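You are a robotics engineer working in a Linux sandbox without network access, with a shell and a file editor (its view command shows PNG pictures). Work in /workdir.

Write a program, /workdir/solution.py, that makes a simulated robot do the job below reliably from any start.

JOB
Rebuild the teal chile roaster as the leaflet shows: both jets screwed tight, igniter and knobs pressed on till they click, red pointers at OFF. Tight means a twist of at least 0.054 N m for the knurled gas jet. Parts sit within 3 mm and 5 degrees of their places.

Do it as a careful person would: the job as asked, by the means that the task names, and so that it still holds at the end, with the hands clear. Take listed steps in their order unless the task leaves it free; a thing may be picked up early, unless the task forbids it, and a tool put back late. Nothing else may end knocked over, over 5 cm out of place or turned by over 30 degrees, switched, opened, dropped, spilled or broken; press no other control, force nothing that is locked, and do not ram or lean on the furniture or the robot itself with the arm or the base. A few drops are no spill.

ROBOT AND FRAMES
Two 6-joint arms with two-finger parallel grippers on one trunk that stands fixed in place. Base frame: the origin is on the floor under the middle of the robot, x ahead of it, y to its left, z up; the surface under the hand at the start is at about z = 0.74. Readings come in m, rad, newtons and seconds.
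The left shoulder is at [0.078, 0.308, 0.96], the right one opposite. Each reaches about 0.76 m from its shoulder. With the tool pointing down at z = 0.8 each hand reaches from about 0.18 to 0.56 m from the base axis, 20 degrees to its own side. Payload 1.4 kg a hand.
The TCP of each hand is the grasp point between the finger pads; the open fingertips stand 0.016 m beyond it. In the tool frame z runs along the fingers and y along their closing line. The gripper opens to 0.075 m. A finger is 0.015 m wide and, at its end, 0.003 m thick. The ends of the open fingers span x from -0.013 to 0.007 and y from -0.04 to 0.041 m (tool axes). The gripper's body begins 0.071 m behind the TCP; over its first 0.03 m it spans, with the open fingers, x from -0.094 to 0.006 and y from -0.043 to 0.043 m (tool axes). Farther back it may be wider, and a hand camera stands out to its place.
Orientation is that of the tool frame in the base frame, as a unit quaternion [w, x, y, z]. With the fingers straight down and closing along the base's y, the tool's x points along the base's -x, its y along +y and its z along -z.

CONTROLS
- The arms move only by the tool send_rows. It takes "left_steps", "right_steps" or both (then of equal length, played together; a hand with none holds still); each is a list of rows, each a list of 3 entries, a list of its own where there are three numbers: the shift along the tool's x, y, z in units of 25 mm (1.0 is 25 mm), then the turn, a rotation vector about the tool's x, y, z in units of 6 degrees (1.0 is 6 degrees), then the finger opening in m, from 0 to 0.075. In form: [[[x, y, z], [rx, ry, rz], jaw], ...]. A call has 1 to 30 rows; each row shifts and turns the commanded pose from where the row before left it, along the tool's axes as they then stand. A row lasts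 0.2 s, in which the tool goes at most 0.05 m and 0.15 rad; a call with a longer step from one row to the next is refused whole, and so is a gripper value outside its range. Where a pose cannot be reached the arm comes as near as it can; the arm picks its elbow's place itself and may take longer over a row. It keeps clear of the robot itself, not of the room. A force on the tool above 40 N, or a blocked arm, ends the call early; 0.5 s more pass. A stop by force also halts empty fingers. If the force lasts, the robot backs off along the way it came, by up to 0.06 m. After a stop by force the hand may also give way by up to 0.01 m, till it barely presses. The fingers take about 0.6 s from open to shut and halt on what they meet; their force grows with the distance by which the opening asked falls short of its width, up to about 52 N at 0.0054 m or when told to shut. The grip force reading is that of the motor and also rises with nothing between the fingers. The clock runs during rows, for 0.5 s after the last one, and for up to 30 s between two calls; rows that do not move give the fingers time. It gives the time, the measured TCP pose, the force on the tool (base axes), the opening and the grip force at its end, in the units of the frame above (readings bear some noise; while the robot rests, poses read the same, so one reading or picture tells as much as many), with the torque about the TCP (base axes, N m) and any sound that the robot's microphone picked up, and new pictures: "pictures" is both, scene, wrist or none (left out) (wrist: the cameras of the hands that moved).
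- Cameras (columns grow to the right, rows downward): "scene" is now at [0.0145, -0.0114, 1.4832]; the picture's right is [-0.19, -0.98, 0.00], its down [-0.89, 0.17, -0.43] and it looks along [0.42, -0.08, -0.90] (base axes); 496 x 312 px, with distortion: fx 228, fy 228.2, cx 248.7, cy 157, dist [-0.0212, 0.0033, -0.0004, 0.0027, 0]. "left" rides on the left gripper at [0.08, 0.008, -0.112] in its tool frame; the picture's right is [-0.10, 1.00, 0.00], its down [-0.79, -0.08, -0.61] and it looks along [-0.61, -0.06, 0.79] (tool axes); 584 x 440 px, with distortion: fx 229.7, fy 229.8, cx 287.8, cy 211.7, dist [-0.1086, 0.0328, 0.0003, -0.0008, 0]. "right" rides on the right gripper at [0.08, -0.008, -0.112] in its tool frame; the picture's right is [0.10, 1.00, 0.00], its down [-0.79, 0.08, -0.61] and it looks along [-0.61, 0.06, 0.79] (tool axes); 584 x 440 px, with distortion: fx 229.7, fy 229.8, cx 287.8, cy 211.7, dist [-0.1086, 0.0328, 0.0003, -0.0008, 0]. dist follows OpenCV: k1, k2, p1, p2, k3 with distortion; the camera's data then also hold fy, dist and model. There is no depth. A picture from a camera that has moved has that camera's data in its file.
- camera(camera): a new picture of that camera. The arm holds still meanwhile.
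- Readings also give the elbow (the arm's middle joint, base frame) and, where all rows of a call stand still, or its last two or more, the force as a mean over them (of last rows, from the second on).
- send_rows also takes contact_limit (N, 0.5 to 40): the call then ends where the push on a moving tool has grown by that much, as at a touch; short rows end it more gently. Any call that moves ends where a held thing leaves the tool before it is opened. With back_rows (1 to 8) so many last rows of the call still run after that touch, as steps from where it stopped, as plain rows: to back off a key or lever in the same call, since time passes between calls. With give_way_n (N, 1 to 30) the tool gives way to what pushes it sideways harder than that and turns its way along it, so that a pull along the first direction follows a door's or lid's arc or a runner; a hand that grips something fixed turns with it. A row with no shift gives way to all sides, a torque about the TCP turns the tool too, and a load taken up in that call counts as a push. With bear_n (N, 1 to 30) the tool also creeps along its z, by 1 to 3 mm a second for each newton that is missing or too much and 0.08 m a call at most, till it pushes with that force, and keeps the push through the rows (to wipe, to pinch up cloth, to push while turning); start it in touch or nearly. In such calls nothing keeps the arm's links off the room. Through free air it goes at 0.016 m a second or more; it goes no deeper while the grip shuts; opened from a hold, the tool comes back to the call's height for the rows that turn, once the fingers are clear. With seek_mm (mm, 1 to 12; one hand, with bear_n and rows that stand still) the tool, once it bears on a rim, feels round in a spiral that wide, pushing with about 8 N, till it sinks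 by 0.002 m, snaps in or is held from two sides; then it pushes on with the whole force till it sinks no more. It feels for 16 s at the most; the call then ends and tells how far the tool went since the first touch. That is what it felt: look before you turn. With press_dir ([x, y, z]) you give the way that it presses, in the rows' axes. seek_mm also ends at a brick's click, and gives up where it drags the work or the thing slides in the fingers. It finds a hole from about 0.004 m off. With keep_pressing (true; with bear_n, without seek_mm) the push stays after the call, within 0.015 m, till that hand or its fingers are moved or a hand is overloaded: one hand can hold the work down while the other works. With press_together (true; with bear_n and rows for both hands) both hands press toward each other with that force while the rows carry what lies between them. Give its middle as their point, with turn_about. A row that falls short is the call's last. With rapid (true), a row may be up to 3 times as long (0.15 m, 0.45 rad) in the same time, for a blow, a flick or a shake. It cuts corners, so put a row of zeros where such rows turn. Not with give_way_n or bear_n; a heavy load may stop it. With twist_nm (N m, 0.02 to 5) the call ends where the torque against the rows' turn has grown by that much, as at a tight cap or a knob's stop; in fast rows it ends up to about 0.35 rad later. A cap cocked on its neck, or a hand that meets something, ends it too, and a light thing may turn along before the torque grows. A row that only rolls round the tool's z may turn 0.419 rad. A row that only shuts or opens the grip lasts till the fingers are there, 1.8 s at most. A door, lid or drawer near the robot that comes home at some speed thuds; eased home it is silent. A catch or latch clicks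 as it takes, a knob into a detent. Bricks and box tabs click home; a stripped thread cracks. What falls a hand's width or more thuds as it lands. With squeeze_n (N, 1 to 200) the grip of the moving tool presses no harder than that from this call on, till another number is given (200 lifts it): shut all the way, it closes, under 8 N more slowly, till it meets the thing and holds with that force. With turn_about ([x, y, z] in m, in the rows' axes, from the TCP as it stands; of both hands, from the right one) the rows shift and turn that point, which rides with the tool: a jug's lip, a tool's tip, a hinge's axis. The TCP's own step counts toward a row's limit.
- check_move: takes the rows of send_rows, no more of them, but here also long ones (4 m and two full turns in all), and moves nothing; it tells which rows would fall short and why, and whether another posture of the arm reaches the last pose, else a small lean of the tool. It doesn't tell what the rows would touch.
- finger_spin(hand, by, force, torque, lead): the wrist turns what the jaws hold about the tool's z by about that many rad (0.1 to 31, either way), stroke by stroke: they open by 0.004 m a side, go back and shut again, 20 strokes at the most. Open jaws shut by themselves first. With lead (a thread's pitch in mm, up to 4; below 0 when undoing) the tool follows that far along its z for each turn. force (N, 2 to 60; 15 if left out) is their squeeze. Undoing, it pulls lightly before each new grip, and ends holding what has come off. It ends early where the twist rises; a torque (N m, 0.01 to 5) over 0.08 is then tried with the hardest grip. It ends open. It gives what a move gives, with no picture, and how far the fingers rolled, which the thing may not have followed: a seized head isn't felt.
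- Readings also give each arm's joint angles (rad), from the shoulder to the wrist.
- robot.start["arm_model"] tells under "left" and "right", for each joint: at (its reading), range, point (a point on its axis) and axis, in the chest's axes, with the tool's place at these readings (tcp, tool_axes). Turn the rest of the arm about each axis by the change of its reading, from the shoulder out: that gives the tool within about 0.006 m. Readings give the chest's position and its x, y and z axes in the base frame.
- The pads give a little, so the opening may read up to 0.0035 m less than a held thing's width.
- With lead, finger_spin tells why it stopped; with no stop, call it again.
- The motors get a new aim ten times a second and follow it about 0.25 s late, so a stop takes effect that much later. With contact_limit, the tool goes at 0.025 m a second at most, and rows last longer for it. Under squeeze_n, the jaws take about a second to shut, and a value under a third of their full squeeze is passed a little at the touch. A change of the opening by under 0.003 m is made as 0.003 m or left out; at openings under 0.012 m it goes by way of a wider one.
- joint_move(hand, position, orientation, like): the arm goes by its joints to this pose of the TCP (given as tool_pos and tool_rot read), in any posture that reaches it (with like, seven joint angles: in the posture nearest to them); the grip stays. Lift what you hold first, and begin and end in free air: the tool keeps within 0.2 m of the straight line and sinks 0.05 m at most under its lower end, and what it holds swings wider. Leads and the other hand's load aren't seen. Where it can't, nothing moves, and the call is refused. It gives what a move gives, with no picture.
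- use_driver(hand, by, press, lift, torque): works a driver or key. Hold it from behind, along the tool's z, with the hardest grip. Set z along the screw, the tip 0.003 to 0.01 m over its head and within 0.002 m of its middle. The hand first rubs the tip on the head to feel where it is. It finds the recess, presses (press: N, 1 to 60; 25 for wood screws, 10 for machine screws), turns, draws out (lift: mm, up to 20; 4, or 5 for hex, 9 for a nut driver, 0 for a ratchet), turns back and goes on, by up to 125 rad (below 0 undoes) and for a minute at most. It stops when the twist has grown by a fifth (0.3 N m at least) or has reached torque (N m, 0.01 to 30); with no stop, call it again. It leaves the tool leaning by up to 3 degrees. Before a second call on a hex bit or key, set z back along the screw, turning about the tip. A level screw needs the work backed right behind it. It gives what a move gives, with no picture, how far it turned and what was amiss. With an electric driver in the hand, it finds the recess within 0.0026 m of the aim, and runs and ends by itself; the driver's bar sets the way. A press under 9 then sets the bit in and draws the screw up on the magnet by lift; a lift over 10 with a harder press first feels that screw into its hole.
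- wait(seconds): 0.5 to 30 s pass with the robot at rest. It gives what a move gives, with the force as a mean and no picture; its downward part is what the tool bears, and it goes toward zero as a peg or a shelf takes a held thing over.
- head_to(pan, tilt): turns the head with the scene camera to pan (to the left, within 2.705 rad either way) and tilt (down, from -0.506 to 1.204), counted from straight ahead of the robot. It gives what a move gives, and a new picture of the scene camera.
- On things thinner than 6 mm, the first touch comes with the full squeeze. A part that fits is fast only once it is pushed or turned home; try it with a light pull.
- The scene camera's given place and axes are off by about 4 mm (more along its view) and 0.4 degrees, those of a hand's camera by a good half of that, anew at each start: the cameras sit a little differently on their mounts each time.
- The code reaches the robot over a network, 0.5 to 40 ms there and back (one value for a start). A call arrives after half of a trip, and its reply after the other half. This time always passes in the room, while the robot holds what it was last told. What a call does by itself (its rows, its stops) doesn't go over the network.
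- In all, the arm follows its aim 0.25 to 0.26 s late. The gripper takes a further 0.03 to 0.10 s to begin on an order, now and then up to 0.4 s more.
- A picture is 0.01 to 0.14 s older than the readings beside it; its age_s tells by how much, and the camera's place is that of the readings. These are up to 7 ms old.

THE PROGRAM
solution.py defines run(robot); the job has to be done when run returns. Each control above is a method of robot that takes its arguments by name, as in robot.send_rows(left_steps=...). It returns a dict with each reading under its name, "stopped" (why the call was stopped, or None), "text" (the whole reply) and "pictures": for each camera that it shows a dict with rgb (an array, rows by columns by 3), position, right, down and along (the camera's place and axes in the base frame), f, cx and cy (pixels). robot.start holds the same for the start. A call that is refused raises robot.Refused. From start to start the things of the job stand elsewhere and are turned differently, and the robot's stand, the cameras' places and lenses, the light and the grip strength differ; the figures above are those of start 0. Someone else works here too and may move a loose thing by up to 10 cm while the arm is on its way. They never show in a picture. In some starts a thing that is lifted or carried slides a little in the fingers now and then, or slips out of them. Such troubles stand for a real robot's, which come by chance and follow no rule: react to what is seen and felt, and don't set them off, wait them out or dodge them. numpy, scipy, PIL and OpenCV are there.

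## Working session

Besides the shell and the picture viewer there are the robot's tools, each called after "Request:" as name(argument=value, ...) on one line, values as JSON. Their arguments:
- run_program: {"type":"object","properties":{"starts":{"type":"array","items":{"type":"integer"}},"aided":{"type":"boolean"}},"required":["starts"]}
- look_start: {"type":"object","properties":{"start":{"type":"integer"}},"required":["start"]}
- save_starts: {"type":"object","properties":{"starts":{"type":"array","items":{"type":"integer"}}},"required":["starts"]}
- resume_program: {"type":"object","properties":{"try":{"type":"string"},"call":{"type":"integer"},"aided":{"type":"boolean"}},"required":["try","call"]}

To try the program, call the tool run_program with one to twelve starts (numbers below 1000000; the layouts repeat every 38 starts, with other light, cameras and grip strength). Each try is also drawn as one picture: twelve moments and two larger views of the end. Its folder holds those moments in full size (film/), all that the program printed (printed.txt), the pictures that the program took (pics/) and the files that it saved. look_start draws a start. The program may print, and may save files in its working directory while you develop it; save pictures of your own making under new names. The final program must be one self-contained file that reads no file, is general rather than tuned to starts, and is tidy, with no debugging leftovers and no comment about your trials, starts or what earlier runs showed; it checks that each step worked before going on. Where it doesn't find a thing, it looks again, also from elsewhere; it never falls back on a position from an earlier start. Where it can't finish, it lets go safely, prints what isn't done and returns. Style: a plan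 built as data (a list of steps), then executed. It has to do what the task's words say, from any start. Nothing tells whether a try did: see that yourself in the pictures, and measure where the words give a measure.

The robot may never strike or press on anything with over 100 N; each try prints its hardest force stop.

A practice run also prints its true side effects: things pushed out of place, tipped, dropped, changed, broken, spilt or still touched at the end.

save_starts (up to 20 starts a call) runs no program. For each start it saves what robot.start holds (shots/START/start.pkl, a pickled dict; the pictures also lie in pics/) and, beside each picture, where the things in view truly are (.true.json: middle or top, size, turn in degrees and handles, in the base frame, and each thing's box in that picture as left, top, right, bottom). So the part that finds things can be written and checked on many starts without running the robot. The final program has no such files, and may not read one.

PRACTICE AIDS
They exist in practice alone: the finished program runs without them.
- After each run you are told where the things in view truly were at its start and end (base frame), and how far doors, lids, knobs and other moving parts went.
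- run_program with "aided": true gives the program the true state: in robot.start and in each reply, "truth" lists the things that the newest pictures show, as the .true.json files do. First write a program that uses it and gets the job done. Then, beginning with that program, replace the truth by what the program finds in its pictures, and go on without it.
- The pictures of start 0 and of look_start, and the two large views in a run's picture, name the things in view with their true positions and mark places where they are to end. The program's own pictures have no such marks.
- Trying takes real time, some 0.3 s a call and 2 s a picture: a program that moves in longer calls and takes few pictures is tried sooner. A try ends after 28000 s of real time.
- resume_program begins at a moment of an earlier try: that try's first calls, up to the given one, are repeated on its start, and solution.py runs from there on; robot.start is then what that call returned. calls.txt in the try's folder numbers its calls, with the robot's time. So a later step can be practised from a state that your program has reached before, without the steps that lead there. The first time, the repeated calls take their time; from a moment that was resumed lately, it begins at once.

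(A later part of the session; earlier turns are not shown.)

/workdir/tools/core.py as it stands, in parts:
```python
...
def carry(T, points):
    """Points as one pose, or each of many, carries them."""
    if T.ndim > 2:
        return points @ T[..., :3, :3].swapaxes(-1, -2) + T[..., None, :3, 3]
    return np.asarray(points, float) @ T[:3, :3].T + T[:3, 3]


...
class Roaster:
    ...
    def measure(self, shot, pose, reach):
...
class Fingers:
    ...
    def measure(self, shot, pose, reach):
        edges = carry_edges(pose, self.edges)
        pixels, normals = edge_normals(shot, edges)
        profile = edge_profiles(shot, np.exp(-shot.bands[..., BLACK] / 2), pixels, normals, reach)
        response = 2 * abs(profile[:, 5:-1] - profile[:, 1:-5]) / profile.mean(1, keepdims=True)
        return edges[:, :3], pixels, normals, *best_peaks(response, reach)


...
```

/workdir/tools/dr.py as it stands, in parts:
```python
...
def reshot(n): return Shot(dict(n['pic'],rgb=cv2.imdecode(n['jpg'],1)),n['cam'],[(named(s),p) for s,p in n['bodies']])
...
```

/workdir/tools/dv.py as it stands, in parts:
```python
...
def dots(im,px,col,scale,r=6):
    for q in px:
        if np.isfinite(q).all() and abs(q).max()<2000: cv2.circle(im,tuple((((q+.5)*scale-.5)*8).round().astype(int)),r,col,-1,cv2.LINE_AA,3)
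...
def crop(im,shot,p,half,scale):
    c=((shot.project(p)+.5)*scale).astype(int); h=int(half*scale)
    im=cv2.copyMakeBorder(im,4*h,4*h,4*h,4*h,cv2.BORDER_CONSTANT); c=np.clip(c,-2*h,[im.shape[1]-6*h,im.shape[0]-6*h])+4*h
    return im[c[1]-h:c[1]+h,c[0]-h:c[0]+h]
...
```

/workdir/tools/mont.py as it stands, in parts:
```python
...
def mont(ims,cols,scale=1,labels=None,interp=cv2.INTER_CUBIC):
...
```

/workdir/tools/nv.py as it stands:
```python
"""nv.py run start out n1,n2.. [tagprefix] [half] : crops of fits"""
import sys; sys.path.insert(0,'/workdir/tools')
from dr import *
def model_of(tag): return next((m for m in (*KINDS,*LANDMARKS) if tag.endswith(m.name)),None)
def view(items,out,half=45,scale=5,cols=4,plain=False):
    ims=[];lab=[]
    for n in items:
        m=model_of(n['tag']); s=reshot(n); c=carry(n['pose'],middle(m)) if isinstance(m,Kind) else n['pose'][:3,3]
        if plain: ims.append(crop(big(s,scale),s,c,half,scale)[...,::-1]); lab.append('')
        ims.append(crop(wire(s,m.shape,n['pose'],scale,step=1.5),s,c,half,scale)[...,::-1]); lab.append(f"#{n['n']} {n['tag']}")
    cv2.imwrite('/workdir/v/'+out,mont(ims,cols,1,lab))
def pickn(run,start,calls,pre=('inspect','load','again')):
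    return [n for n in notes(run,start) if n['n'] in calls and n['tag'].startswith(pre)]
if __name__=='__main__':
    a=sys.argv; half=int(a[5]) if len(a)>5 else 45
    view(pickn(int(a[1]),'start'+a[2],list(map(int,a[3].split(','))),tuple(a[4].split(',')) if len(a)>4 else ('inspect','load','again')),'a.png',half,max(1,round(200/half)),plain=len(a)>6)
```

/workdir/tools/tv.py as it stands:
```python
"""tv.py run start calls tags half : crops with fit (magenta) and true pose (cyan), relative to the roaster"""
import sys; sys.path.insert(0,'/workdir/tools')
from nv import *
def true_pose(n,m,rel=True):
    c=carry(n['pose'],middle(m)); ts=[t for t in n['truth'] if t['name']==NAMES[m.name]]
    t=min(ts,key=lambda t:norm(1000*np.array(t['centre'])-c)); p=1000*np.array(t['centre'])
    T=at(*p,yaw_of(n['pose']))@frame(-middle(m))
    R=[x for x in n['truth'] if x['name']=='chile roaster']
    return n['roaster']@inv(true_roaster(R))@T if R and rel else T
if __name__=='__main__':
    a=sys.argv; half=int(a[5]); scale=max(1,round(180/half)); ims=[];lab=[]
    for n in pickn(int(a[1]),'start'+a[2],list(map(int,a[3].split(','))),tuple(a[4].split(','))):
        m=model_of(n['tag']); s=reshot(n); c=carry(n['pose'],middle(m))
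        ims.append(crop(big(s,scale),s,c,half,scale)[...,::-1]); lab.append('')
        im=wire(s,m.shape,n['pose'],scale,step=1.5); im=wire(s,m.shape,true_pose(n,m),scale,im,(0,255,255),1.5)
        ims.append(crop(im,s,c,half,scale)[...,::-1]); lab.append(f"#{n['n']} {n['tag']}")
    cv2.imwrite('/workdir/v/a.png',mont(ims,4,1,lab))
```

Request:
run_program(starts=[0,3,9,13,23,26], aided=true)

```text
start 0: the program ran to its end; ended at 2017 s after 1071 calls; force stops 1, the hardest at 40 N; side effects: none; picture: runs/039_start0/film.png
truly, at the start (base frame, m): chile roaster middle [0.59, -0.053, 0.779], turned -91.0 degrees; burner body middle [0.678, 0.186, 0.767], turned 2.0 degrees; large flame ring middle [0.697, 0.317, 0.753], turned -90.0 degrees; large flame cover middle [0.548, 0.315, 0.752], turned -90.0 degrees; small flame ring middle [0.569, 0.148, 0.753], turned -84.0 degrees; small flame cover middle [0.402, 0.229, 0.747], turned 67.0 degrees; pan support middle [0.514, -0.335, 0.784], turned -180.0 degrees; pan support middle [0.514, -0.375, 0.784], turned -180.0 degrees; pan support middle [0.514, -0.415, 0.784], turned -180.0 degrees; pan support middle [0.514, -0.455, 0.784], turned -180.0 degrees; roasting screen middle [0.67, -0.362, 0.758], turned -88.0 degrees; knurled gas jet middle [0.472, -0.235, 0.77], turned -90.0 degrees; knurled gas jet middle [0.518, -0.235, 0.77], turned -90.0 degrees; spark igniter middle [0.495, -0.285, 0.769], turned -90.0 degrees; gas knob middle [0.45, 0.147, 0.758], turned 2.0 degrees; gas knob middle [0.479, 0.203, 0.76], turned -170.0 degrees
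truly, at the end (base frame, m): chile roaster middle [0.339, -0.057, 0.779], turned -97.0 degrees; burner body middle [0.678, 0.186, 0.767], turned 2.0 degrees; large flame ring middle [0.697, 0.317, 0.753], turned -90.0 degrees; large flame cover middle [0.548, 0.315, 0.752], turned -90.0 degrees; small flame ring middle [0.569, 0.148, 0.753], turned -84.0 degrees; small flame cover middle [0.402, 0.229, 0.747], turned 67.0 degrees; pan support middle [0.435, -0.338, 0.782], turned -1.0 degrees; pan support middle [0.411, -0.122, 0.839], turned -52.0 degrees; pan support middle [0.544, -0.412, 0.784], turned -172.0 degrees; pan support middle [0.342, -0.093, 0.814], turned -108.0 degrees; roasting screen middle [0.308, -0.094, 0.855], turned -82.0 degrees; knurled gas jet middle [0.479, -0.24, 0.77], turned -82.0 degrees; knurled gas jet middle [0.524, -0.233, 0.77], turned -80.0 degrees; spark igniter middle [0.509, -0.285, 0.769], turned -87.0 degrees; gas knob middle [0.45, 0.147, 0.758], turned 2.0 degrees; gas knob middle [0.479, 0.203, 0.76], turned -170.0 degrees

start 3: the program ran to its end; ended at 1074 s after 553 calls; force stops 1, the hardest at 42 N; side effects: roaster screen is still touched; picture: runs/039_start3/film.png
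truly, at the start (base frame, m): chile roaster middle [0.566, -0.11, 0.779], turned -90.0 degrees; burner body middle [0.647, 0.121, 0.767], turned -90.0 degrees; large flame ring middle [0.679, 0.264, 0.753], turned -98.0 degrees; large flame cover middle [0.498, 0.265, 0.752], turned -90.0 degrees; small flame ring middle [0.53, 0.083, 0.753], turned -90.0 degrees; small flame cover middle [0.504, 0.156, 0.753], turned 130.0 degrees; pan support middle [0.468, -0.391, 0.784], turned -179.0 degrees; pan support middle [0.468, -0.431, 0.784], turned -179.0 degrees; pan support middle [0.469, -0.471, 0.784], turned -179.0 degrees; pan support middle [0.47, -0.511, 0.784], turned -179.0 degrees; roasting screen middle [0.622, -0.4, 0.758], turned -90.0 degrees; knurled gas jet middle [0.424, -0.291, 0.77], turned -89.0 degrees; knurled gas jet middle [0.47, -0.291, 0.77], turned -89.0 degrees; spark igniter middle [0.392, -0.345, 0.746], turned -126.0 degrees; gas knob middle [0.431, 0.078, 0.76], turned 70.0 degrees; gas knob middle [0.353, 0.195, 0.754], turned 69.0 degrees
truly, at the end (base frame, m): chile roaster middle [0.333, -0.111, 0.779], turned -96.0 degrees; burner body middle [0.647, 0.121, 0.767], turned -90.0 degrees; large flame ring middle [0.679, 0.264, 0.753], turned -98.0 degrees; large flame cover middle [0.498, 0.265, 0.752], turned -90.0 degrees; small flame ring middle [0.53, 0.083, 0.753], turned -90.0 degrees; small flame cover middle [0.504, 0.156, 0.753], turned 130.0 degrees; pan support middle [0.406, -0.176, 0.839], turned -51.0 degrees; pan support middle [0.34, -0.078, 0.814], turned 126.0 degrees; pan support middle [0.469, -0.471, 0.784], turned -179.0 degrees; pan support middle [0.47, -0.511, 0.784], turned -179.0 degrees; roasting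 screen middle [0.274, -0.092, 0.855], turned -48.0 degrees; knurled gas jet middle [0.424, -0.291, 0.77], turned -89.0 degrees; knurled gas jet middle [0.47, -0.291, 0.77], turned -89.0 degrees; spark igniter middle [0.392, -0.345, 0.746], turned -126.0 degrees; gas knob middle [0.431, 0.078, 0.76], turned 70.0 degrees; gas knob middle [0.353, 0.195, 0.754], turned 69.0 degrees

start 9: the program ran to its end; ended at 1693 s after 862 calls; force stops 0; side effects: none; picture: runs/039_start9/film.png
truly, at the start (base frame, m): chile roaster middle [0.512, -0.002, 0.779], turned 89.0 degrees; burner body middle [0.647, 0.221, 0.767], turned -90.0 degrees; large flame ring middle [0.647, 0.367, 0.753], turned -90.0 degrees; large flame cover middle [0.498, 0.365, 0.752], turned -90.0 degrees; small flame ring middle [0.53, 0.183, 0.753], turned -90.0 degrees; small flame cover middle [0.53, 0.255, 0.753], turned -90.0 degrees; pan support middle [0.464, -0.285, 0.784], turned 180.0 degrees; pan support middle [0.464, -0.325, 0.784], turned 180.0 degrees; pan support middle [0.464, -0.365, 0.784], turned 180.0 degrees; pan support middle [0.464, -0.405, 0.784], turned 180.0 degrees; roasting screen middle [0.62, -0.322, 0.758], turned -94.0 degrees; knurled gas jet middle [0.422, -0.185, 0.77], turned -90.0 degrees; knurled gas jet middle [0.468, -0.185, 0.77], turned -90.0 degrees; spark igniter middle [0.389, -0.239, 0.746], turned 137.0 degrees; gas knob middle [0.445, 0.187, 0.76], turned -65.0 degrees; gas knob middle [0.445, 0.259, 0.76], turned -125.0 degrees
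truly, at the end (base frame, m): chile roaster middle [0.339, 0.0, 0.779], turned 95.0 degrees; burner body middle [0.647, 0.221, 0.767], turned -90.0 degrees; large flame ring middle [0.647, 0.367, 0.753], turned -90.0 degrees; large flame cover middle [0.498, 0.365, 0.752], turned -90.0 degrees; small flame ring middle [0.53, 0.183, 0.753], turned -90.0 degrees; small flame cover middle [0.53, 0.255, 0.753], turned -90.0 degrees; pan support middle [0.38, -0.055, 0.839], turned -40.0 degrees; pan support middle [0.234, -0.02, 0.814], turned 130.0 degrees; pan support middle [0.247, 0.027, 0.821], turned 134.0 degrees; pan support middle [0.266, -0.065, 0.839], turned -130.0 degrees; roasting screen middle [0.284, 0.061, 0.842], turned -138.0 degrees; knurled gas jet middle [0.426, -0.175, 0.77], turned -90.0 degrees; knurled gas jet middle [0.472, -0.176, 0.77], turned -90.0 degrees; spark igniter middle [0.389, -0.239, 0.746], turned 137.0 degrees; gas knob middle [0.445, 0.187, 0.76], turned -65.0 degrees; gas knob middle [0.445, 0.259, 0.76], turned -125.0 degrees

start 13: the program ran to its end; ended at 1267 s after 683 calls; force stops 0; side effects: none; picture: runs/039_start13/film.png
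truly, at the start (base frame, m): chile roaster middle [0.563, -0.004, 0.779], turned -88.0 degrees; burner body middle [0.654, 0.219, 0.767], turned -89.0 degrees; large flame ring middle [0.651, 0.365, 0.753], turned -89.0 degrees; large flame cover middle [0.503, 0.36, 0.752], turned -89.0 degrees; small flame ring middle [0.536, 0.231, 0.753], turned 98.0 degrees; small flame cover middle [0.341, 0.36, 0.747], turned -17.0 degrees; pan support middle [0.466, -0.292, 0.784], turned -180.0 degrees; pan support middle [0.466, -0.332, 0.784], turned -180.0 degrees; pan support middle [0.466, -0.372, 0.784], turned -180.0 degrees; pan support middle [0.467, -0.412, 0.784], turned -180.0 degrees; roasting screen middle [0.622, -0.3, 0.758], turned -90.0 degrees; knurled gas jet middle [0.423, -0.192, 0.77], turned -90.0 degrees; knurled gas jet middle [0.469, -0.192, 0.77], turned -90.0 degrees; spark igniter middle [0.392, -0.227, 0.746], turned -115.0 degrees; gas knob middle [0.403, 0.18, 0.757], turned -167.0 degrees; gas knob middle [0.452, 0.253, 0.76], turned -124.0 degrees
truly, at the end (base frame, m): chile roaster middle [0.337, -0.008, 0.779], turned -94.0 degrees; burner body middle [0.654, 0.219, 0.767], turned -89.0 degrees; large flame ring middle [0.651, 0.365, 0.753], turned -89.0 degrees; large flame cover middle [0.503, 0.36, 0.752], turned -89.0 degrees; small flame ring middle [0.536, 0.231, 0.753], turned 98.0 degrees; small flame cover middle [0.341, 0.36, 0.747], turned -17.0 degrees; pan support middle [0.412, -0.07, 0.839], turned -49.0 degrees; pan support middle [0.372, -0.332, 0.783], turned 1.0 degrees; pan support middle [0.298, -0.063, 0.839], turned -140.0 degrees; pan support middle [0.305, 0.052, 0.839], turned 131.0 degrees; roasting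 screen middle [0.357, -0.046, 0.888], turned -94.0 degrees; knurled gas jet middle [0.424, -0.192, 0.77], turned -90.0 degrees; knurled gas jet middle [0.47, -0.191, 0.77], turned -90.0 degrees; spark igniter middle [0.392, -0.227, 0.746], turned -115.0 degrees; gas knob middle [0.403, 0.18, 0.757], turned -167.0 degrees; gas knob middle [0.452, 0.253, 0.76], turned -124.0 degrees

start 23: the program ran to its end; ended at 938 s after 509 calls; force stops 0; side effects: none; picture: runs/039_start23/film.png
truly, at the start (base frame, m): chile roaster middle [0.61, -0.107, 0.779], turned 88.0 degrees; burner body middle [0.699, 0.112, 0.767], turned -90.0 degrees; large flame ring middle [0.699, 0.258, 0.753], turned -90.0 degrees; large flame cover middle [0.55, 0.256, 0.752], turned -90.0 degrees; small flame ring middle [0.582, 0.074, 0.753], turned -90.0 degrees; small flame cover middle [0.556, 0.136, 0.753], turned 163.0 degrees; pan support middle [0.517, -0.438, 0.784], turned -177.0 degrees; pan support middle [0.518, -0.477, 0.784], turned -177.0 degrees; pan support middle [0.52, -0.517, 0.784], turned -177.0 degrees; roasting screen middle [0.672, -0.4, 0.758], turned -90.0 degrees; knurled gas jet middle [0.469, -0.299, 0.77], turned -87.0 degrees; knurled gas jet middle [0.515, -0.297, 0.77], turned -87.0 degrees; spark igniter middle [0.435, -0.371, 0.746], turned 143.0 degrees; gas knob middle [0.468, 0.106, 0.76], turned -135.0 degrees; gas knob middle [0.389, 0.183, 0.754], turned 137.0 degrees; mill spindle middle [0.495, 0.398, 0.838], turned -90.0 degrees
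truly, at the end (base frame, m): chile roaster middle [0.341, -0.112, 0.779], turned 91.0 degrees; burner body middle [0.699, 0.112, 0.767], turned -90.0 degrees; large flame ring middle [0.699, 0.258, 0.753], turned -90.0 degrees; large flame cover middle [0.55, 0.256, 0.752], turned -90.0 degrees; small flame ring middle [0.582, 0.074, 0.753], turned -90.0 degrees; small flame cover middle [0.556, 0.136, 0.753], turned 163.0 degrees; pan support middle [0.525, -0.397, 0.761], turned -177.0 degrees; pan support middle [0.261, -0.056, 0.839], turned 135.0 degrees; pan support middle [0.263, -0.171, 0.839], turned -135.0 degrees; pan support middle [0.377, -0.169, 0.839], turned -45.0 degrees; roasting screen middle [0.677, -0.461, 0.758], turned -92.0 degrees; knurled gas jet middle [0.469, -0.299, 0.77], turned -88.0 degrees; knurled gas jet middle [0.514, -0.297, 0.77], turned -88.0 degrees; spark igniter middle [0.435, -0.371, 0.746], turned 143.0 degrees; gas knob middle [0.468, 0.106, 0.76], turned -135.0 degrees; gas knob middle [0.389, 0.183, 0.754], turned 137.0 degrees

start 26: the program ran to its end; ended at 392 s after 268 calls; force stops 0; side effects: roaster body is still touched; picture: runs/039_start26/film.png
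truly, at the start (base frame, m): chile roaster middle [0.623, 0.103, 0.779], turned -88.0 degrees; burner body middle [0.697, 0.321, 0.767], turned -90.0 degrees; large flame ring middle [0.697, 0.467, 0.753], turned -90.0 degrees; large flame cover middle [0.548, 0.465, 0.752], turned -90.0 degrees; small flame ring middle [0.58, 0.283, 0.753], turned -90.0 degrees; small flame cover middle [0.58, 0.355, 0.753], turned -90.0 degrees; pan support middle [0.514, -0.185, 0.784], turned -180.0 degrees; pan support middle [0.514, -0.225, 0.784], turned -180.0 degrees; pan support middle [0.514, -0.265, 0.784], turned -180.0 degrees; pan support middle [0.514, -0.305, 0.784], turned -180.0 degrees; roasting screen middle [0.669, -0.201, 0.758], turned -89.0 degrees; knurled gas jet middle [0.472, -0.085, 0.77], turned -90.0 degrees; knurled gas jet middle [0.518, -0.085, 0.77], turned -90.0 degrees; spark igniter middle [0.441, -0.159, 0.746], turned -105.0 degrees; gas knob middle [0.448, 0.285, 0.758], turned 67.0 degrees; gas knob middle [0.404, 0.391, 0.754], turned -112.0 degrees
truly, at the end (base frame, m): chile roaster middle [0.342, 0.112, 0.779], turned -79.0 degrees; burner body middle [0.697, 0.321, 0.767], turned -90.0 degrees; large flame ring middle [0.697, 0.467, 0.753], turned -90.0 degrees; small flame ring middle [0.58, 0.283, 0.753], turned -90.0 degrees; pan support middle [0.514, -0.185, 0.784], turned -180.0 degrees; pan support middle [0.514, -0.225, 0.784], turned -180.0 degrees; pan support middle [0.514, -0.265, 0.784], turned -180.0 degrees; pan support middle [0.514, -0.305, 0.784], turned -180.0 degrees; roasting screen middle [0.669, -0.201, 0.758], turned -89.0 degrees; spark igniter middle [0.441, -0.159, 0.746], turned -105.0 degrees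; gas knob middle [0.448, 0.285, 0.758], turned 67.0 degrees; parts stand middle [0.495, -0.195, 0.751], turned -90.0 degrees; burner board middle [0.61, 0.395, 0.743], turned -90.0 degrees
Traceback (most recent call last):
  File "/workdir/tools/dr.py", line 79, in go
    if body: body(B(REC[0]))
             ~~~~^^^^^^^^^^^
  File "/workdir/tools/dr.py", line 107, in body
    for work in (get_bearings,bring_roaster,Bench.survey_parts): core.persist(b,work)
                                                                 ~~~~~~~~~~~~^^^^^^^^
  File "/workdir/tools/dr.py", line 76, in logged
    say('=====',work.__name__,*[s.name for s in a],'real %.0f cpu %.0f'%(time.time()-T0,time.process_time())); return persist(bench,work,*a)
                                                                                                                      ~~~~~~~^^^^^^^^^^^^^^^
  File "/workdir/tools/core.py", line 1982, in persist
    raise Trouble(str(trouble))
core.Trouble: the fingers did not close on the part
```

```bash
cd /workdir; python tools/lg.py 39 '*' 0 | cut -c1-420
```

```text
##### 039_start0
#0 t0 get_bearings:
#13 t28 bring_roaster: #78<send_rows right hand out of reach, approached as far as the arm can> #79<send_rows right hand out of reach, approached as far as the arm can> #102<send_rows right hand out of reach, approached as far as the arm can> #103<send_rows right hand out of reach, approached as far as the arm can> !!#126[something is in the fingers' way] #138<send_rows right hand out of reach, approached as far as t
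#182 t263 survey_parts:
#195 t293 left pan support: R41 !!#205[something is in the fingers' way] R41 via l.51 d17.1 l.35 d17.0 l.38 d16.9 l.41 d17.1 l.34 d17.0 l.28 d17.3 l.37 d16.8 l.34 d17.2 l.33 d17.2 l.37 d16.8 l.30 d16.5 l.49 d17.1 l.28 d17.3 !!#341[the pan support does not go into its seat] via l.53 d17.2 l.36 d17.2 l.43 d17.4 l.34 d17.6 l.41 d17.3 l.40 d17.3 l.24 d17.5 l.29 d17.6 l.28 d17.4 l.26 d17.5 l.31 d17.5 l.25 d17.4 l.23 d17.4
#459 t812 stand_back: l.87 d15.2
#473 t840 right pan support: R2 !!#476[the pan support is not where it was] R2 !!#481[the pan support is not where it was] R7 l.90 d17.3 l.85 d17.7 l.86 d1.4 i.87 i.91 [0.8 0.4 -2. ] 0.49 -0.45 T[-0.3 0.5 -0.5] 0
#531 t947 left pan support: R4 l.58 d17.2 l.43 d17.3 l.29 d17.2 l.32 d17.1 l.39 d16.9 l.34 d16.9 l.41 d16.9 l.34 d17.2 l.38 d17.4 l.34 d17.1 l.40 d17.1 l.35 d17.3 l.37 d17.2 !!#660[the pan support does not go into its seat] l.17 d17.5 l.19 d17.4 l.31 d17.3 l.34 d17.6 l.34 d17.3 l.31 d17.3 l.26 d17.3 l.16 d17.5 l.30 d17.4 l.25 d17.3 l.35 d17.3 l.13 d17.6 l.28 d17.3 !!#785[the pan support does not go into its seat] l.1
#901 t1668 stand_back: l.26 d15.5
#913 t1693 right pan support: R4 !!#916[the pan support is not where it was] R4 !!#930[something is in the fingers' way] R4 l.08 d1.7 i.22 i.35 T[43.8 23.9 -25.5] 90 !!#963[the pan support is not on its seat] !!#963[GIVEN UP the pan support is not on its seat]
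#963 t1786 stand_back:
#964 t1789 on the supports: R114 #974<send_rows stopped in row 1 (right hand): the force on the tool pass> !!#974[the right arm stopped: stopped in row 1 (right hand): the forc] R112 l.54 #991<send_rows left hand out of reach, approached as far as the arm can:> l.55 d3.3 i.32 i.15 T[-18.3 -0.4 -23.5] 23 !!#1014[the roasting screen is not on its seat] !!#1070[no roasting screen is to be found] !!#1070[GIVEN UP no roas
#1070 t2011 stand_back:
#1071 t2017 stand_back: END t2017 real 2247 cpu 85
##### 039_start13
#0 t0 get_bearings:
#14 t32 bring_roaster: #81<send_rows right hand out of reach, approached as far as the arm can> #107<send_rows right hand out of reach, approached as far as the arm can> #108<send_rows right hand out of reach, approached as far as the arm can>
#122 t182 survey_parts:
#135 t211 left pan support: R30 via l.95 d16.0 l.83 d15.6 l.70 d16.3 l.73 d16.5 l.91 d17.0 l.86 d17.4 l.85 d17.2 l.73 d17.8 l.87 d18.5 l.86 d18.7 l.82 d18.9 l.71 d19.2 l.84 d19.5 !!#258[the pan support does not go into its seat] via l.77 d19.6 l.85 d19.1 l.89 d19.3 l.84 d19.6 l.87 d19.2 l.86 d19.1 l.84 d19.4 l.83 d20.1 l.91 d19.1 l.84 d18.9 l.83 d19.1 l.82 d19.1 l.86 d19.2 !!#366[the pan support does not go into its 
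#472 t849 stand_back: l.90 d18.3
#485 t874 right pan support: R0 !!#488[the pan support is not where it was] R1 l.88 d17.1 l.82 d17.3 l.82 d17.4 l.84 d1.3 i.94 i.92 [-0.1 -0.5 -1.5] 0.52 -0.08 T[-0.8 1.6 -0.5] 0
#551 t1002 left pan support: R5 l.22 d-0.1 i.95 i.97 [0.3 -0.3 -0.5] 0.38 -0.27 T[0.5 -0.6 -0.5] 0
#582 t1060 right pan support: R5 l.00 d0.6 i.86 i.94 [0.5 -0.1 -1.1] 0.31 -0.65 T[1.5 0.7 -0.5] 0
#613 t1118 on the supports: R15 l.61 #659<send_rows left hand out of reach, approached as far as the arm can:> l.70 d2.1 i.69 i.67 [0.2 -2. 1.9] 0.46 0.08 T[0.9 -1. -0.5] 0
#681 t1262 stand_back: END t1267 real 1432 cpu 45
##### 039_start23
#0 t0 get_bearings:
#14 t32 bring_roaster: #59<send_rows stopped in row 3 (right hand): the arm was blocked; the c> !!#59[the right arm stopped: stopped in row 3 (right hand): the arm ] #78<send_rows right hand out of reach, approached as far as the arm can>
#83 t129 survey_parts:
#96 t159 left pan support: R6 l.96 d1.2 i.87 i.91 [-0.2 -0.5 -1.9] 0.98 -1.48 T[-0.9 -0.6 -0.5] 0
#126 t221 right pan support: R8 #137<send_rows stopped in row 4 (right hand): the held thing left the to> !!#137[the right arm stopped: stopped in row 4 (right hand): the held] R4 l.67 d16.8 l.76 d16.8 l.70 d17.2 l.69 d17.2 l.75 d17.3 l.68 d17.6 l.65 d17.7 l.67 d1.9 i.83 i.94 [0.8 0.5 0.7] 1.11 0.75 T[-1. 0.9 -0.5] 0
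#229 t412 left pan support: R1506 !!#229[no finger gets behind the pan support] R34 l.95 d1.1 i.81 i.84 [0.4 0.2 -1.2] 0.28 -0.47 T[1.6 -0.6 -0.5] 0
#283 t529 right pan support: !!#332[no pan support is to be found] !!#383[no pan support is to be found] !!#434[no pan support is to be found] !!#434[GIVEN UP no pan support is to be found]
#434 t790 stand_back:
#435 t794 on the supports: R164 via #447<send_rows stopped in row 8 (right hand): the held thing left the to> !!#447[the right arm stopped: stopped in row 8 (right hand): the held] R348 !!#453[the roasting screen lies where no hand can take it] !!#508[no roasting screen is to be found] !!#508[GIVEN UP no roasting screen is to be found]
#508 t934 stand_back:
#509 t938 stand_back: END t938 real 1034 cpu 146
##### 039_start26
#0 t0 get_bearings:
Traceback (most recent call last):
  File "/workdir/tools/dr.py", line 79, in go
    if body: body(B(REC[0]))
             ~~~~^^^^^^^^^^^
  File "/workdir/tools/dr.py", line 107, in body
    for work in (get_bearings,bring_roaster,Bench.survey_parts): core.persist(b,work)
                                                                 ~~~~~~~~~~~~^^^^^^^^
  File "/workdir/tools/dr.py", line 76, in logged
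    say('=====',work.__name__,*[s.name for s in a],'real %.0f cpu %.0f'%(time.time()-T0,time.process_time())); return persist(bench,work,*a)
                                                                                                                      ~~~~~~~^^^^^^^^^^^^^^^
  File "/workdir/tools/core.py", line 1982, in persist
    raise Trouble(str(trouble))
core.Trouble: the fingers did not close on the part
#12 t24 bring_roaster: #85<send_rows left hand out of reach, approached as far as the arm can:> #105<send_rows left hand out of reach, approached as far as the arm can:> #106<send_rows left hand out of reach, approached as far as the arm can:> !!#130[the fingers did not close on the part] #145<send_rows left hand out of reach, approached as far as the arm can:> #146<send_rows left hand out of reach, approached as far
##### 039_start3
#0 t0 get_bearings:
#14 t32 bring_roaster: #71<send_rows right hand out of reach, approached as far as the arm can> #96<send_rows right hand out of reach, approached as far as the arm can>
#111 t165 survey_parts:
#124 t194 left pan support: R101 !!#134[something is in the fingers' way] R101 via l.00 d2.7 R73 !!#165[something is in the fingers' way] R72 #175<send_rows stopped in row 3 (right hand): the force on the tool pass> !!#175[the right arm stopped: stopped in row 3 (right hand): the forc] !!#175[GIVEN UP the right arm stopped: stopped in row 3 (right hand):]
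#175 t296 stand_back:
#176 t299 right pan support: R0 l.00 d0.1 i.77 i.93 [0.1 -1.2 -1.5] 1.08 -0.93 T[-0.6 1.3 -0.5] 0
#208 t364 left pan support: R5 l.52 d15.4 l.50 d16.6 l.64 d16.2 l.43 d16.1 l.48 d16.3 l.36 d16.3 l.53 d16.3 l.55 d16.5 l.32 d15.9 l.34 d15.9 l.47 d16.2 l.52 d16.6 l.48 d16.5 !!#340[the pan support does not go into its seat] l.41 d16.4 l.43 d6.3 i.57 i.13 [8.6 6.7 5.6] 4.18 -0.34 T[40.2 -25.7 -25.5] 58 !!#373[the pan support does not sit right] R1 !!#378[the pan support is not where it was] !!#378[GIVEN UP the pan sup
#378 t691 stand_back:
#379 t695 right pan support: R1 !!#386[the fingers did not close on the part] R1 !!#397[the fingers did not close on the part] R1 !!#407[the fingers did not close on the part] !!#407[GIVEN UP the fingers did not close on the part]
#407 t742 stand_back:
#408 t745 on the supports: R53 l.56 #423<send_rows left hand out of reach, approached as far as the arm can:> l.63 d-0.2 i.28 i.26 T[-18.7 -2.4 -21.5] 24 !!#441[the roasting screen is not on its seat] !!#496[no roasting screen is to be found] !!#552[no roasting screen is to be found] !!#552[GIVEN UP no roasting screen is to be found]
#552 t1068 stand_back:
#553 t1074 stand_back: END t1074 real 1222 cpu 87
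##### 039_start9
#0 t0 get_bearings:
#13 t28 bring_roaster: #23<send_rows stopped in row 4 (left hand): the arm was blocked; the co> !!#23[the left arm stopped: stopped in row 4 (left hand): the arm wa]
#75 t128 survey_parts:
#88 t157 left pan support: R5 l.00 d2.1 i.88 i.94 [0. 0.3 -0.7] 0.57 -1.12 T[-0.6 0. -0.5] 0
#116 t212 right pan support: R5 l.36 d21.0 l.52 d20.8 l.54 d20.6 l.50 d20.5 l.52 d20.5 l.47 d20.7 l.40 d20.6 l.47 d20.8 l.44 d4.4 i.26 i.14 T[-19.6 -20.3 -24.5] 72 !!#223[the pan support is not on its seat] R5 l.10 d26.3 l.40 d25.4 l.44 d24.5 l.15 d20.0 l.26 d22.6 l.47 d21.9 l.55 d21.6 l.48 d20.5 l.54 d20.7 l.53 d20.5 l.57 d21.1 l.54 d20.8 l.64 d21.3 !!#351[the pan support does not go into its seat] l.37 d2.8 i.19 i.
#376 t712 stand_back:
#377 t717 left pan support: R0 !!#386[something is in the fingers' way] R0 l.96 d17.2 l.96 d17.4 l.98 d1.4 i.79 i.95 [0.4 0.2 -2.2] 0.71 -0.92 T[0.4 -0.9 -0.5] 0
#440 t840 right pan support: !!#489[no pan support is to be found] L603 !!#498[no finger gets behind the pan support] L89 via l.90 d4.2 L0 l.59 d16.5 l.69 d16.5 l.58 d17.1 l.59 d17.6 l.52 d17.0 l.55 d17.4 l.64 d17.9 l.37 d18.5 l.46 d18.9 l.45 d18.1 l.64 d18.1 l.57 d18.7 l.48 d18.9 !!#645[the pan support does not go into its seat] !!#645[GIVEN UP the pan support does not go into its seat]
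#645 t1231 stand_back: l.54 d19.4 l.59 d19.7 l.51 d20.0 l.44 d20.7 l.46 d20.2 l.31 d20.5 l.53 d20.5 l.46 d20.2 l.51 d3.4
#729 t1392 on the supports: R44 l.45 d-6.7 i.16 i.16 T[13. -187.4 -105.5] 20 !!#757[the roasting screen is not on its seat] L27 via l.68 d0.6 L2 !!#799[the roasting screen is not where it was] !!#861[no roasting screen is to be found] !!#861[GIVEN UP no roasting screen is to be found]
#861 t1686 stand_back:
#862 t1693 stand_back: END t1693 real 2017 cpu 125
```

```bash
cd /workdir; python tools/lg.py 39 0 1 195 240 | cut -c1-200; python tools/lg.py 39 13 1 135 175 | cut -c1-200; python tools/lg.py 39 13 1 485 600 | grep -vE "sight|inspect" | cut -c1-200
```

```text
##### 039_start0
#195 again large flame cover s0.68 n242 | err [1.8 7.8 1.4] tilt 0
#195 again large flame ring s0.81 n79 | err [ 2.4 8.9 -1.1] tilt 0
#195 again burner body s0.91 n160 | err [2.9 7.7 0.3] tilt 0 dyaw 0.2
#195 again small flame cover s0.88 n26 | err [1.7 7.7 0. ] tilt 0
#195 again gas knob s0.88 n77 | err [1.2 7.2 0.2] tilt 0 dyaw 1.5
#195 ===== seat_part put in the back left pan support real 315 cpu 19
#195 route 40.90 right (496.5 -334.1 746.0 | yaw -0.3 tilt 0.0) (496.9 -334.1 786.5 | yaw -0.3 tilt 5.0)
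#199 again pan support s0.90 n117 | err [-0.2 1.7 0.5] tilt 0 dyaw -0.5
#205 TROUBLE something is in the fingers' way
#207 route 40.80 right (494.5 -333.1 746.0 | yaw -0.5 tilt 0.0) (494.9 -333.1 786.5 | yaw -0.5 tilt 5.0)
#210 again pan support s0.63 n171 | err [ 0.5 2.2 -0.5] tilt 3 dyaw 1.1
#215 gripped 7.40 7.60 (1.3 -1.4 1.1 | 0.0 -0.1 -0.1)
#216 station 39.97 False (299.1 23.1 801.0 | yaw -52.3 tilt 0.0)
#219 load pan support s0.51 n50 (1.5 -1.4 0.2 | 0.5 1.3 -1.8) | err [-1.7 5.4 1.8] rel [-2.8 2.7 1.8] true [-45.2 68.6 21.5] tilt 2 dyaw 2.4
#222 poised (-0.0 0.5 20.1 | -0.1 0.1 0.1) [0. 0.] w7.4 bend 1.40
#225 lowered (0.7 1.6 17.1 | 0.6 -0.1 -0.1) 17.10 w7.4 bend 1.42
#228 load pan support s0.35 n71 (-0.6 -2.7 -0.1 | 2.2 0.2 -3.3) | err [-2. 5.3 1.2] rel [-2.9 2.6 1.2] true [-41. 67.1 26.5] tilt 2 dyaw 4.7
#232 poised (2.4 -1.9 20.5 | 0.1 -0.0 -0.2) [ 0.6 -1.2] w7.4 bend 1.41
#235 lowered (-0.2 -0.4 17.0 | 0.2 -0.0 0.3) 17.00 w7.4 bend 1.42
#238 load pan support s0.38 n71 (-0.3 -2.5 -0.2 | 1.5 0.2 -3.5) | err [-2.8 5.1 2.1] rel [-3.5 2.2 2.1] true [-42.3 69. 25.5] tilt 1 dyaw 5.4
##### 039_start13
#135 again large flame cover s0.67 n228 | err [2.3 1.9 1.7] tilt 0
#135 again large flame ring s0.88 n88 | err [ 4.5 1.8 -1.5] tilt 0
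#135 again gas knob s0.76 n65 | err [ 0.1 0.6 -0.4] tilt 11 dyaw -6.8
#135 again gas knob s0.71 n81 | err [0.9 1.7 0. ] tilt 0 dyaw -0.6
#135 again small flame ring s0.79 n51 | err [ 2.4 1.5 -0.1] tilt 0
#135 ===== seat_part put in the back left pan support real 211 cpu 16
#135 route 29.54 right (447.5 -336.0 746.0 | yaw 0.1 tilt 0.0) (449.0 -336.0 786.0 | yaw 0.0 tilt 0.0)
#139 again pan support s0.96 n88 | err [ 0.1 -3.5 0.6] tilt 0 dyaw 0.5
#146 gripped 7.50 7.60 (4.8 -0.3 2.5 | -0.2 -0.6 -0.2)
#147 station 25.14 False (281.6 -76.7 801.0 | yaw 40.7 tilt 0.0)
#150 load pan support s0.95 n76 (1.2 0.0 0.6 | 0.0 1.0 0.0) | err [-0.9 -2.4 0.3] rel [-0.7 -2.1 0.3] true [-43.6 -59.7 33.5] tilt 5 dyaw -0.1
#154 poised (0.2 -0.4 20.9 | -0.2 -0.0 0.0) [0. 0.] w7.5 bend 1.57
#157 lowered (0.3 0.5 16.0 | -0.1 0.0 -0.2) 16.03 w7.5 bend 1.58
#160 load pan support s0.83 n60 (1.3 -0.7 -0.1 | 0.4 0.4 -1.0) | err [-2.2 -2.8 1. ] rel [-2. -2.9 1. ] true [-67.7 -45.3 28.5] tilt 1 dyaw 0.9
#164 poised (2.6 1.1 20.4 | 0.1 -0.1 -0.4) [1.1 0.7] w7.5 bend 1.57
#167 lowered (1.3 1.9 15.6 | -0.0 -0.2 0.1) 15.64 w7.5 bend 1.58
#170 load pan support s0.70 n126 (-0.2 -1.6 -0.0 | 1.8 -1.3 0.2) | err [-2.2 -3.5 0.8] rel [-1.9 -3.7 0.8] true [-67.7 -44.3 27.5] tilt 2 dyaw 0.8
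#173 poised (-0.8 -0.5 20.4 | 0.1 0.0 0.3) [-1.1 -0.7] w7.5 bend 1.56
##### 039_start13
#485 ===== seat_part put in the back right pan support real 1025 cpu 26
#485 route 0.05 right (447.3 -336.2 764.4 | yaw 0.5 tilt 0.3) (448.7 -336.0 804.4 | yaw -120.7 tilt 0.3)
#488 again pan support s0.52 n93 | err [-4.4 33.3 0.5] tilt 0 dyaw 0.4
#488 TROUBLE the pan support is not where it was
#490 route 0.75 right (447.8 -295.8 746.0 | yaw -0.1 tilt 0.0) (449.3 -295.8 786.0 | yaw 0.0 tilt 0.0)
#493 again pan support s1.00 n101 | err [-1. -6.2 0.5] tilt 0 dyaw 0.1
#499 gripped 7.50 7.60 (-0.3 -0.3 0.7 | 0.2 0.2 -0.0)
#503 load pan support s0.88 n40 (-0.9 0.0 -0.2 | -0.1 -0.5 0.0) | err [ 0.9 -1.8 3. ] rel [ 1.3 -1.7 3. ] true [ 45. -65.5 26.5] tilt 1 dyaw -0.2
#507 poised (0.8 -0.1 21.0 | -0.1 -0.0 -0.3) [0. 0.] w7.5 bend 1.29
#510 lowered (0.7 1.0 17.1 | 0.4 -0.3 -0.1) 17.15 w7.5 bend 1.31
#513 load pan support s0.82 n40 (0.0 0.1 -0.1 | -0.1 0.1 0.0) | err [ 1.3 -2.2 2.8] rel [ 1.8 -2. 2.8] true [ 45.1 -66.5 24.5] tilt 0 dyaw -0.1
#517 poised (-0.6 1.1 19.7 | 0.1 -0.1 0.1) [-0.7 1.1] w7.5 bend 1.30
#520 lowered (-0.3 1.3 17.3 | 0.2 -0.3 -0.1) 17.30 w7.5 bend 1.31
#523 load pan support s0.82 n40 (0.1 0.0 -0.1 | -0.1 0.0 -0.0) | err [ 0.5 -3. 2.4] rel [ 1.1 -2.6 2.4] true [ 46.2 -67.4 26.5] tilt 1 dyaw -0.2
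#527 poised (2.3 -1.8 19.3 | -0.0 0.0 -0.1) [ 0.7 -1.1] w7.5 bend 1.30
#529 lowered (1.4 0.6 17.4 | 0.5 -0.3 -0.1) 17.44 w7.5 bend 1.31
#532 load pan support s0.84 n40 (0.0 0.0 -0.1 | -0.0 -0.0 0.0) | err [ 1. -3.6 2.5] rel [ 1.6 -2.9 2.5] true [ 45.1 -66.5 24.5] tilt 0 dyaw -0.1
#534 poised (-1.1 -1.2 19.8 | 0.0 0.1 -0.0) [-1.1 -0.7] w7.5 bend 1.31
#541 lowered (-1.6 -0.9 1.3 | -0.1 0.3 0.1) 1.32 w7.5 bend 1.34
#551 confirm [-0.1 -0.5 -1.5] 0.52 -0.08
#551 verdict True True [-0.8 1.6 -0.5] 0
#551 ===== seat_part put in the front left pan support real 1179 cpu 28
#551 route 4.54 right (446.8 -415.8 746.0 | yaw -0.0 tilt 0.0) (448.3 -415.8 786.0 | yaw 0.0 tilt 0.0)
#554 again pan support s1.00 n101 | err [-0.3 -6.3 0.5] tilt 0 dyaw 0.2
#558 gripped 7.50 7.60 (-0.1 0.2 0.5 | -0.1 -0.1 0.0)
#562 load pan support s0.22 n16 (1.8 -0.0 0.6 | -0.0 1.6 -0.0) | err [-0.8 1.4 0.3] rel [-0.9 1.8 0.3] true [-43.4 66.6 25.5] tilt 1 dyaw -0.1
#566 poised (0.3 0.2 20.0 | 0.1 -0.1 0.1) [0. 0.] w7.5 bend 1.24
#573 lowered (1.0 -0.4 -0.1 | -0.1 -0.1 -0.0) -0.12 w7.5 bend 1.28
#582 confirm [ 0.3 -0.3 -0.5] 0.38 -0.27
#582 verdict True True [ 0.5 -0.6 -0.5] 0
#582 ===== seat_part put in the front right pan support real 1233 cpu 30
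#582 route 4.54 right (446.9 -375.9 746.0 | yaw 0.2 tilt 0.0) (448.4 -375.9 786.0 | yaw 0.0 tilt 0.0)
#585 again pan support s1.00 n101 | err [-1. -6. 0.7] tilt 0 dyaw 0.2
#590 gripped 7.50 7.60 (0.3 0.5 0.8 | -0.1 0.0 -0.1)
#594 load pan support s1.00 n42 (-1.6 -0.4 -0.4 | -0.1 -1.4 -0.7) | err [-1.7 -1.6 1.9] rel [-1.4 -1.4 1.9] true [-69.4 -48.4 24.5] tilt 0 dyaw 1.0
#598 poised (0.0 0.9 19.4 | 0.0 -0.1 -0.0) [0. 0.] w7.5 bend 1.56
```

```bash
cd /workdir; python - <<'E'
import sys; sys.path.insert(0,'tools')
from tv import *
ims=[];lab=[]
for st,calls in (('0',(219,228)),('13',(150,170,503,562))):
    for n in pickn(39,'start'+st,calls,('load',)):
        m=SUPPORT; s=reshot(n); c=carry(n['pose'],(0,0,30)); half=100; scale=3
        im=big(s,scale)
        P,px,o,off,w=m.measure(s,n['pose'],2); dots(im,px,(255,0,255),scale,8)
        P,px,o,off,w=ROASTER.measure(s,n['roaster'],2); dots(im,px,(0,255,255),scale,8)
        ims.append(crop(im,s,c,half,scale)[...,::-1]); lab.append(f"{st} #{n['n']}")
cv2.imwrite('v/a.png',mont(ims,3,1,lab))
E
```

```text
(no output)
```

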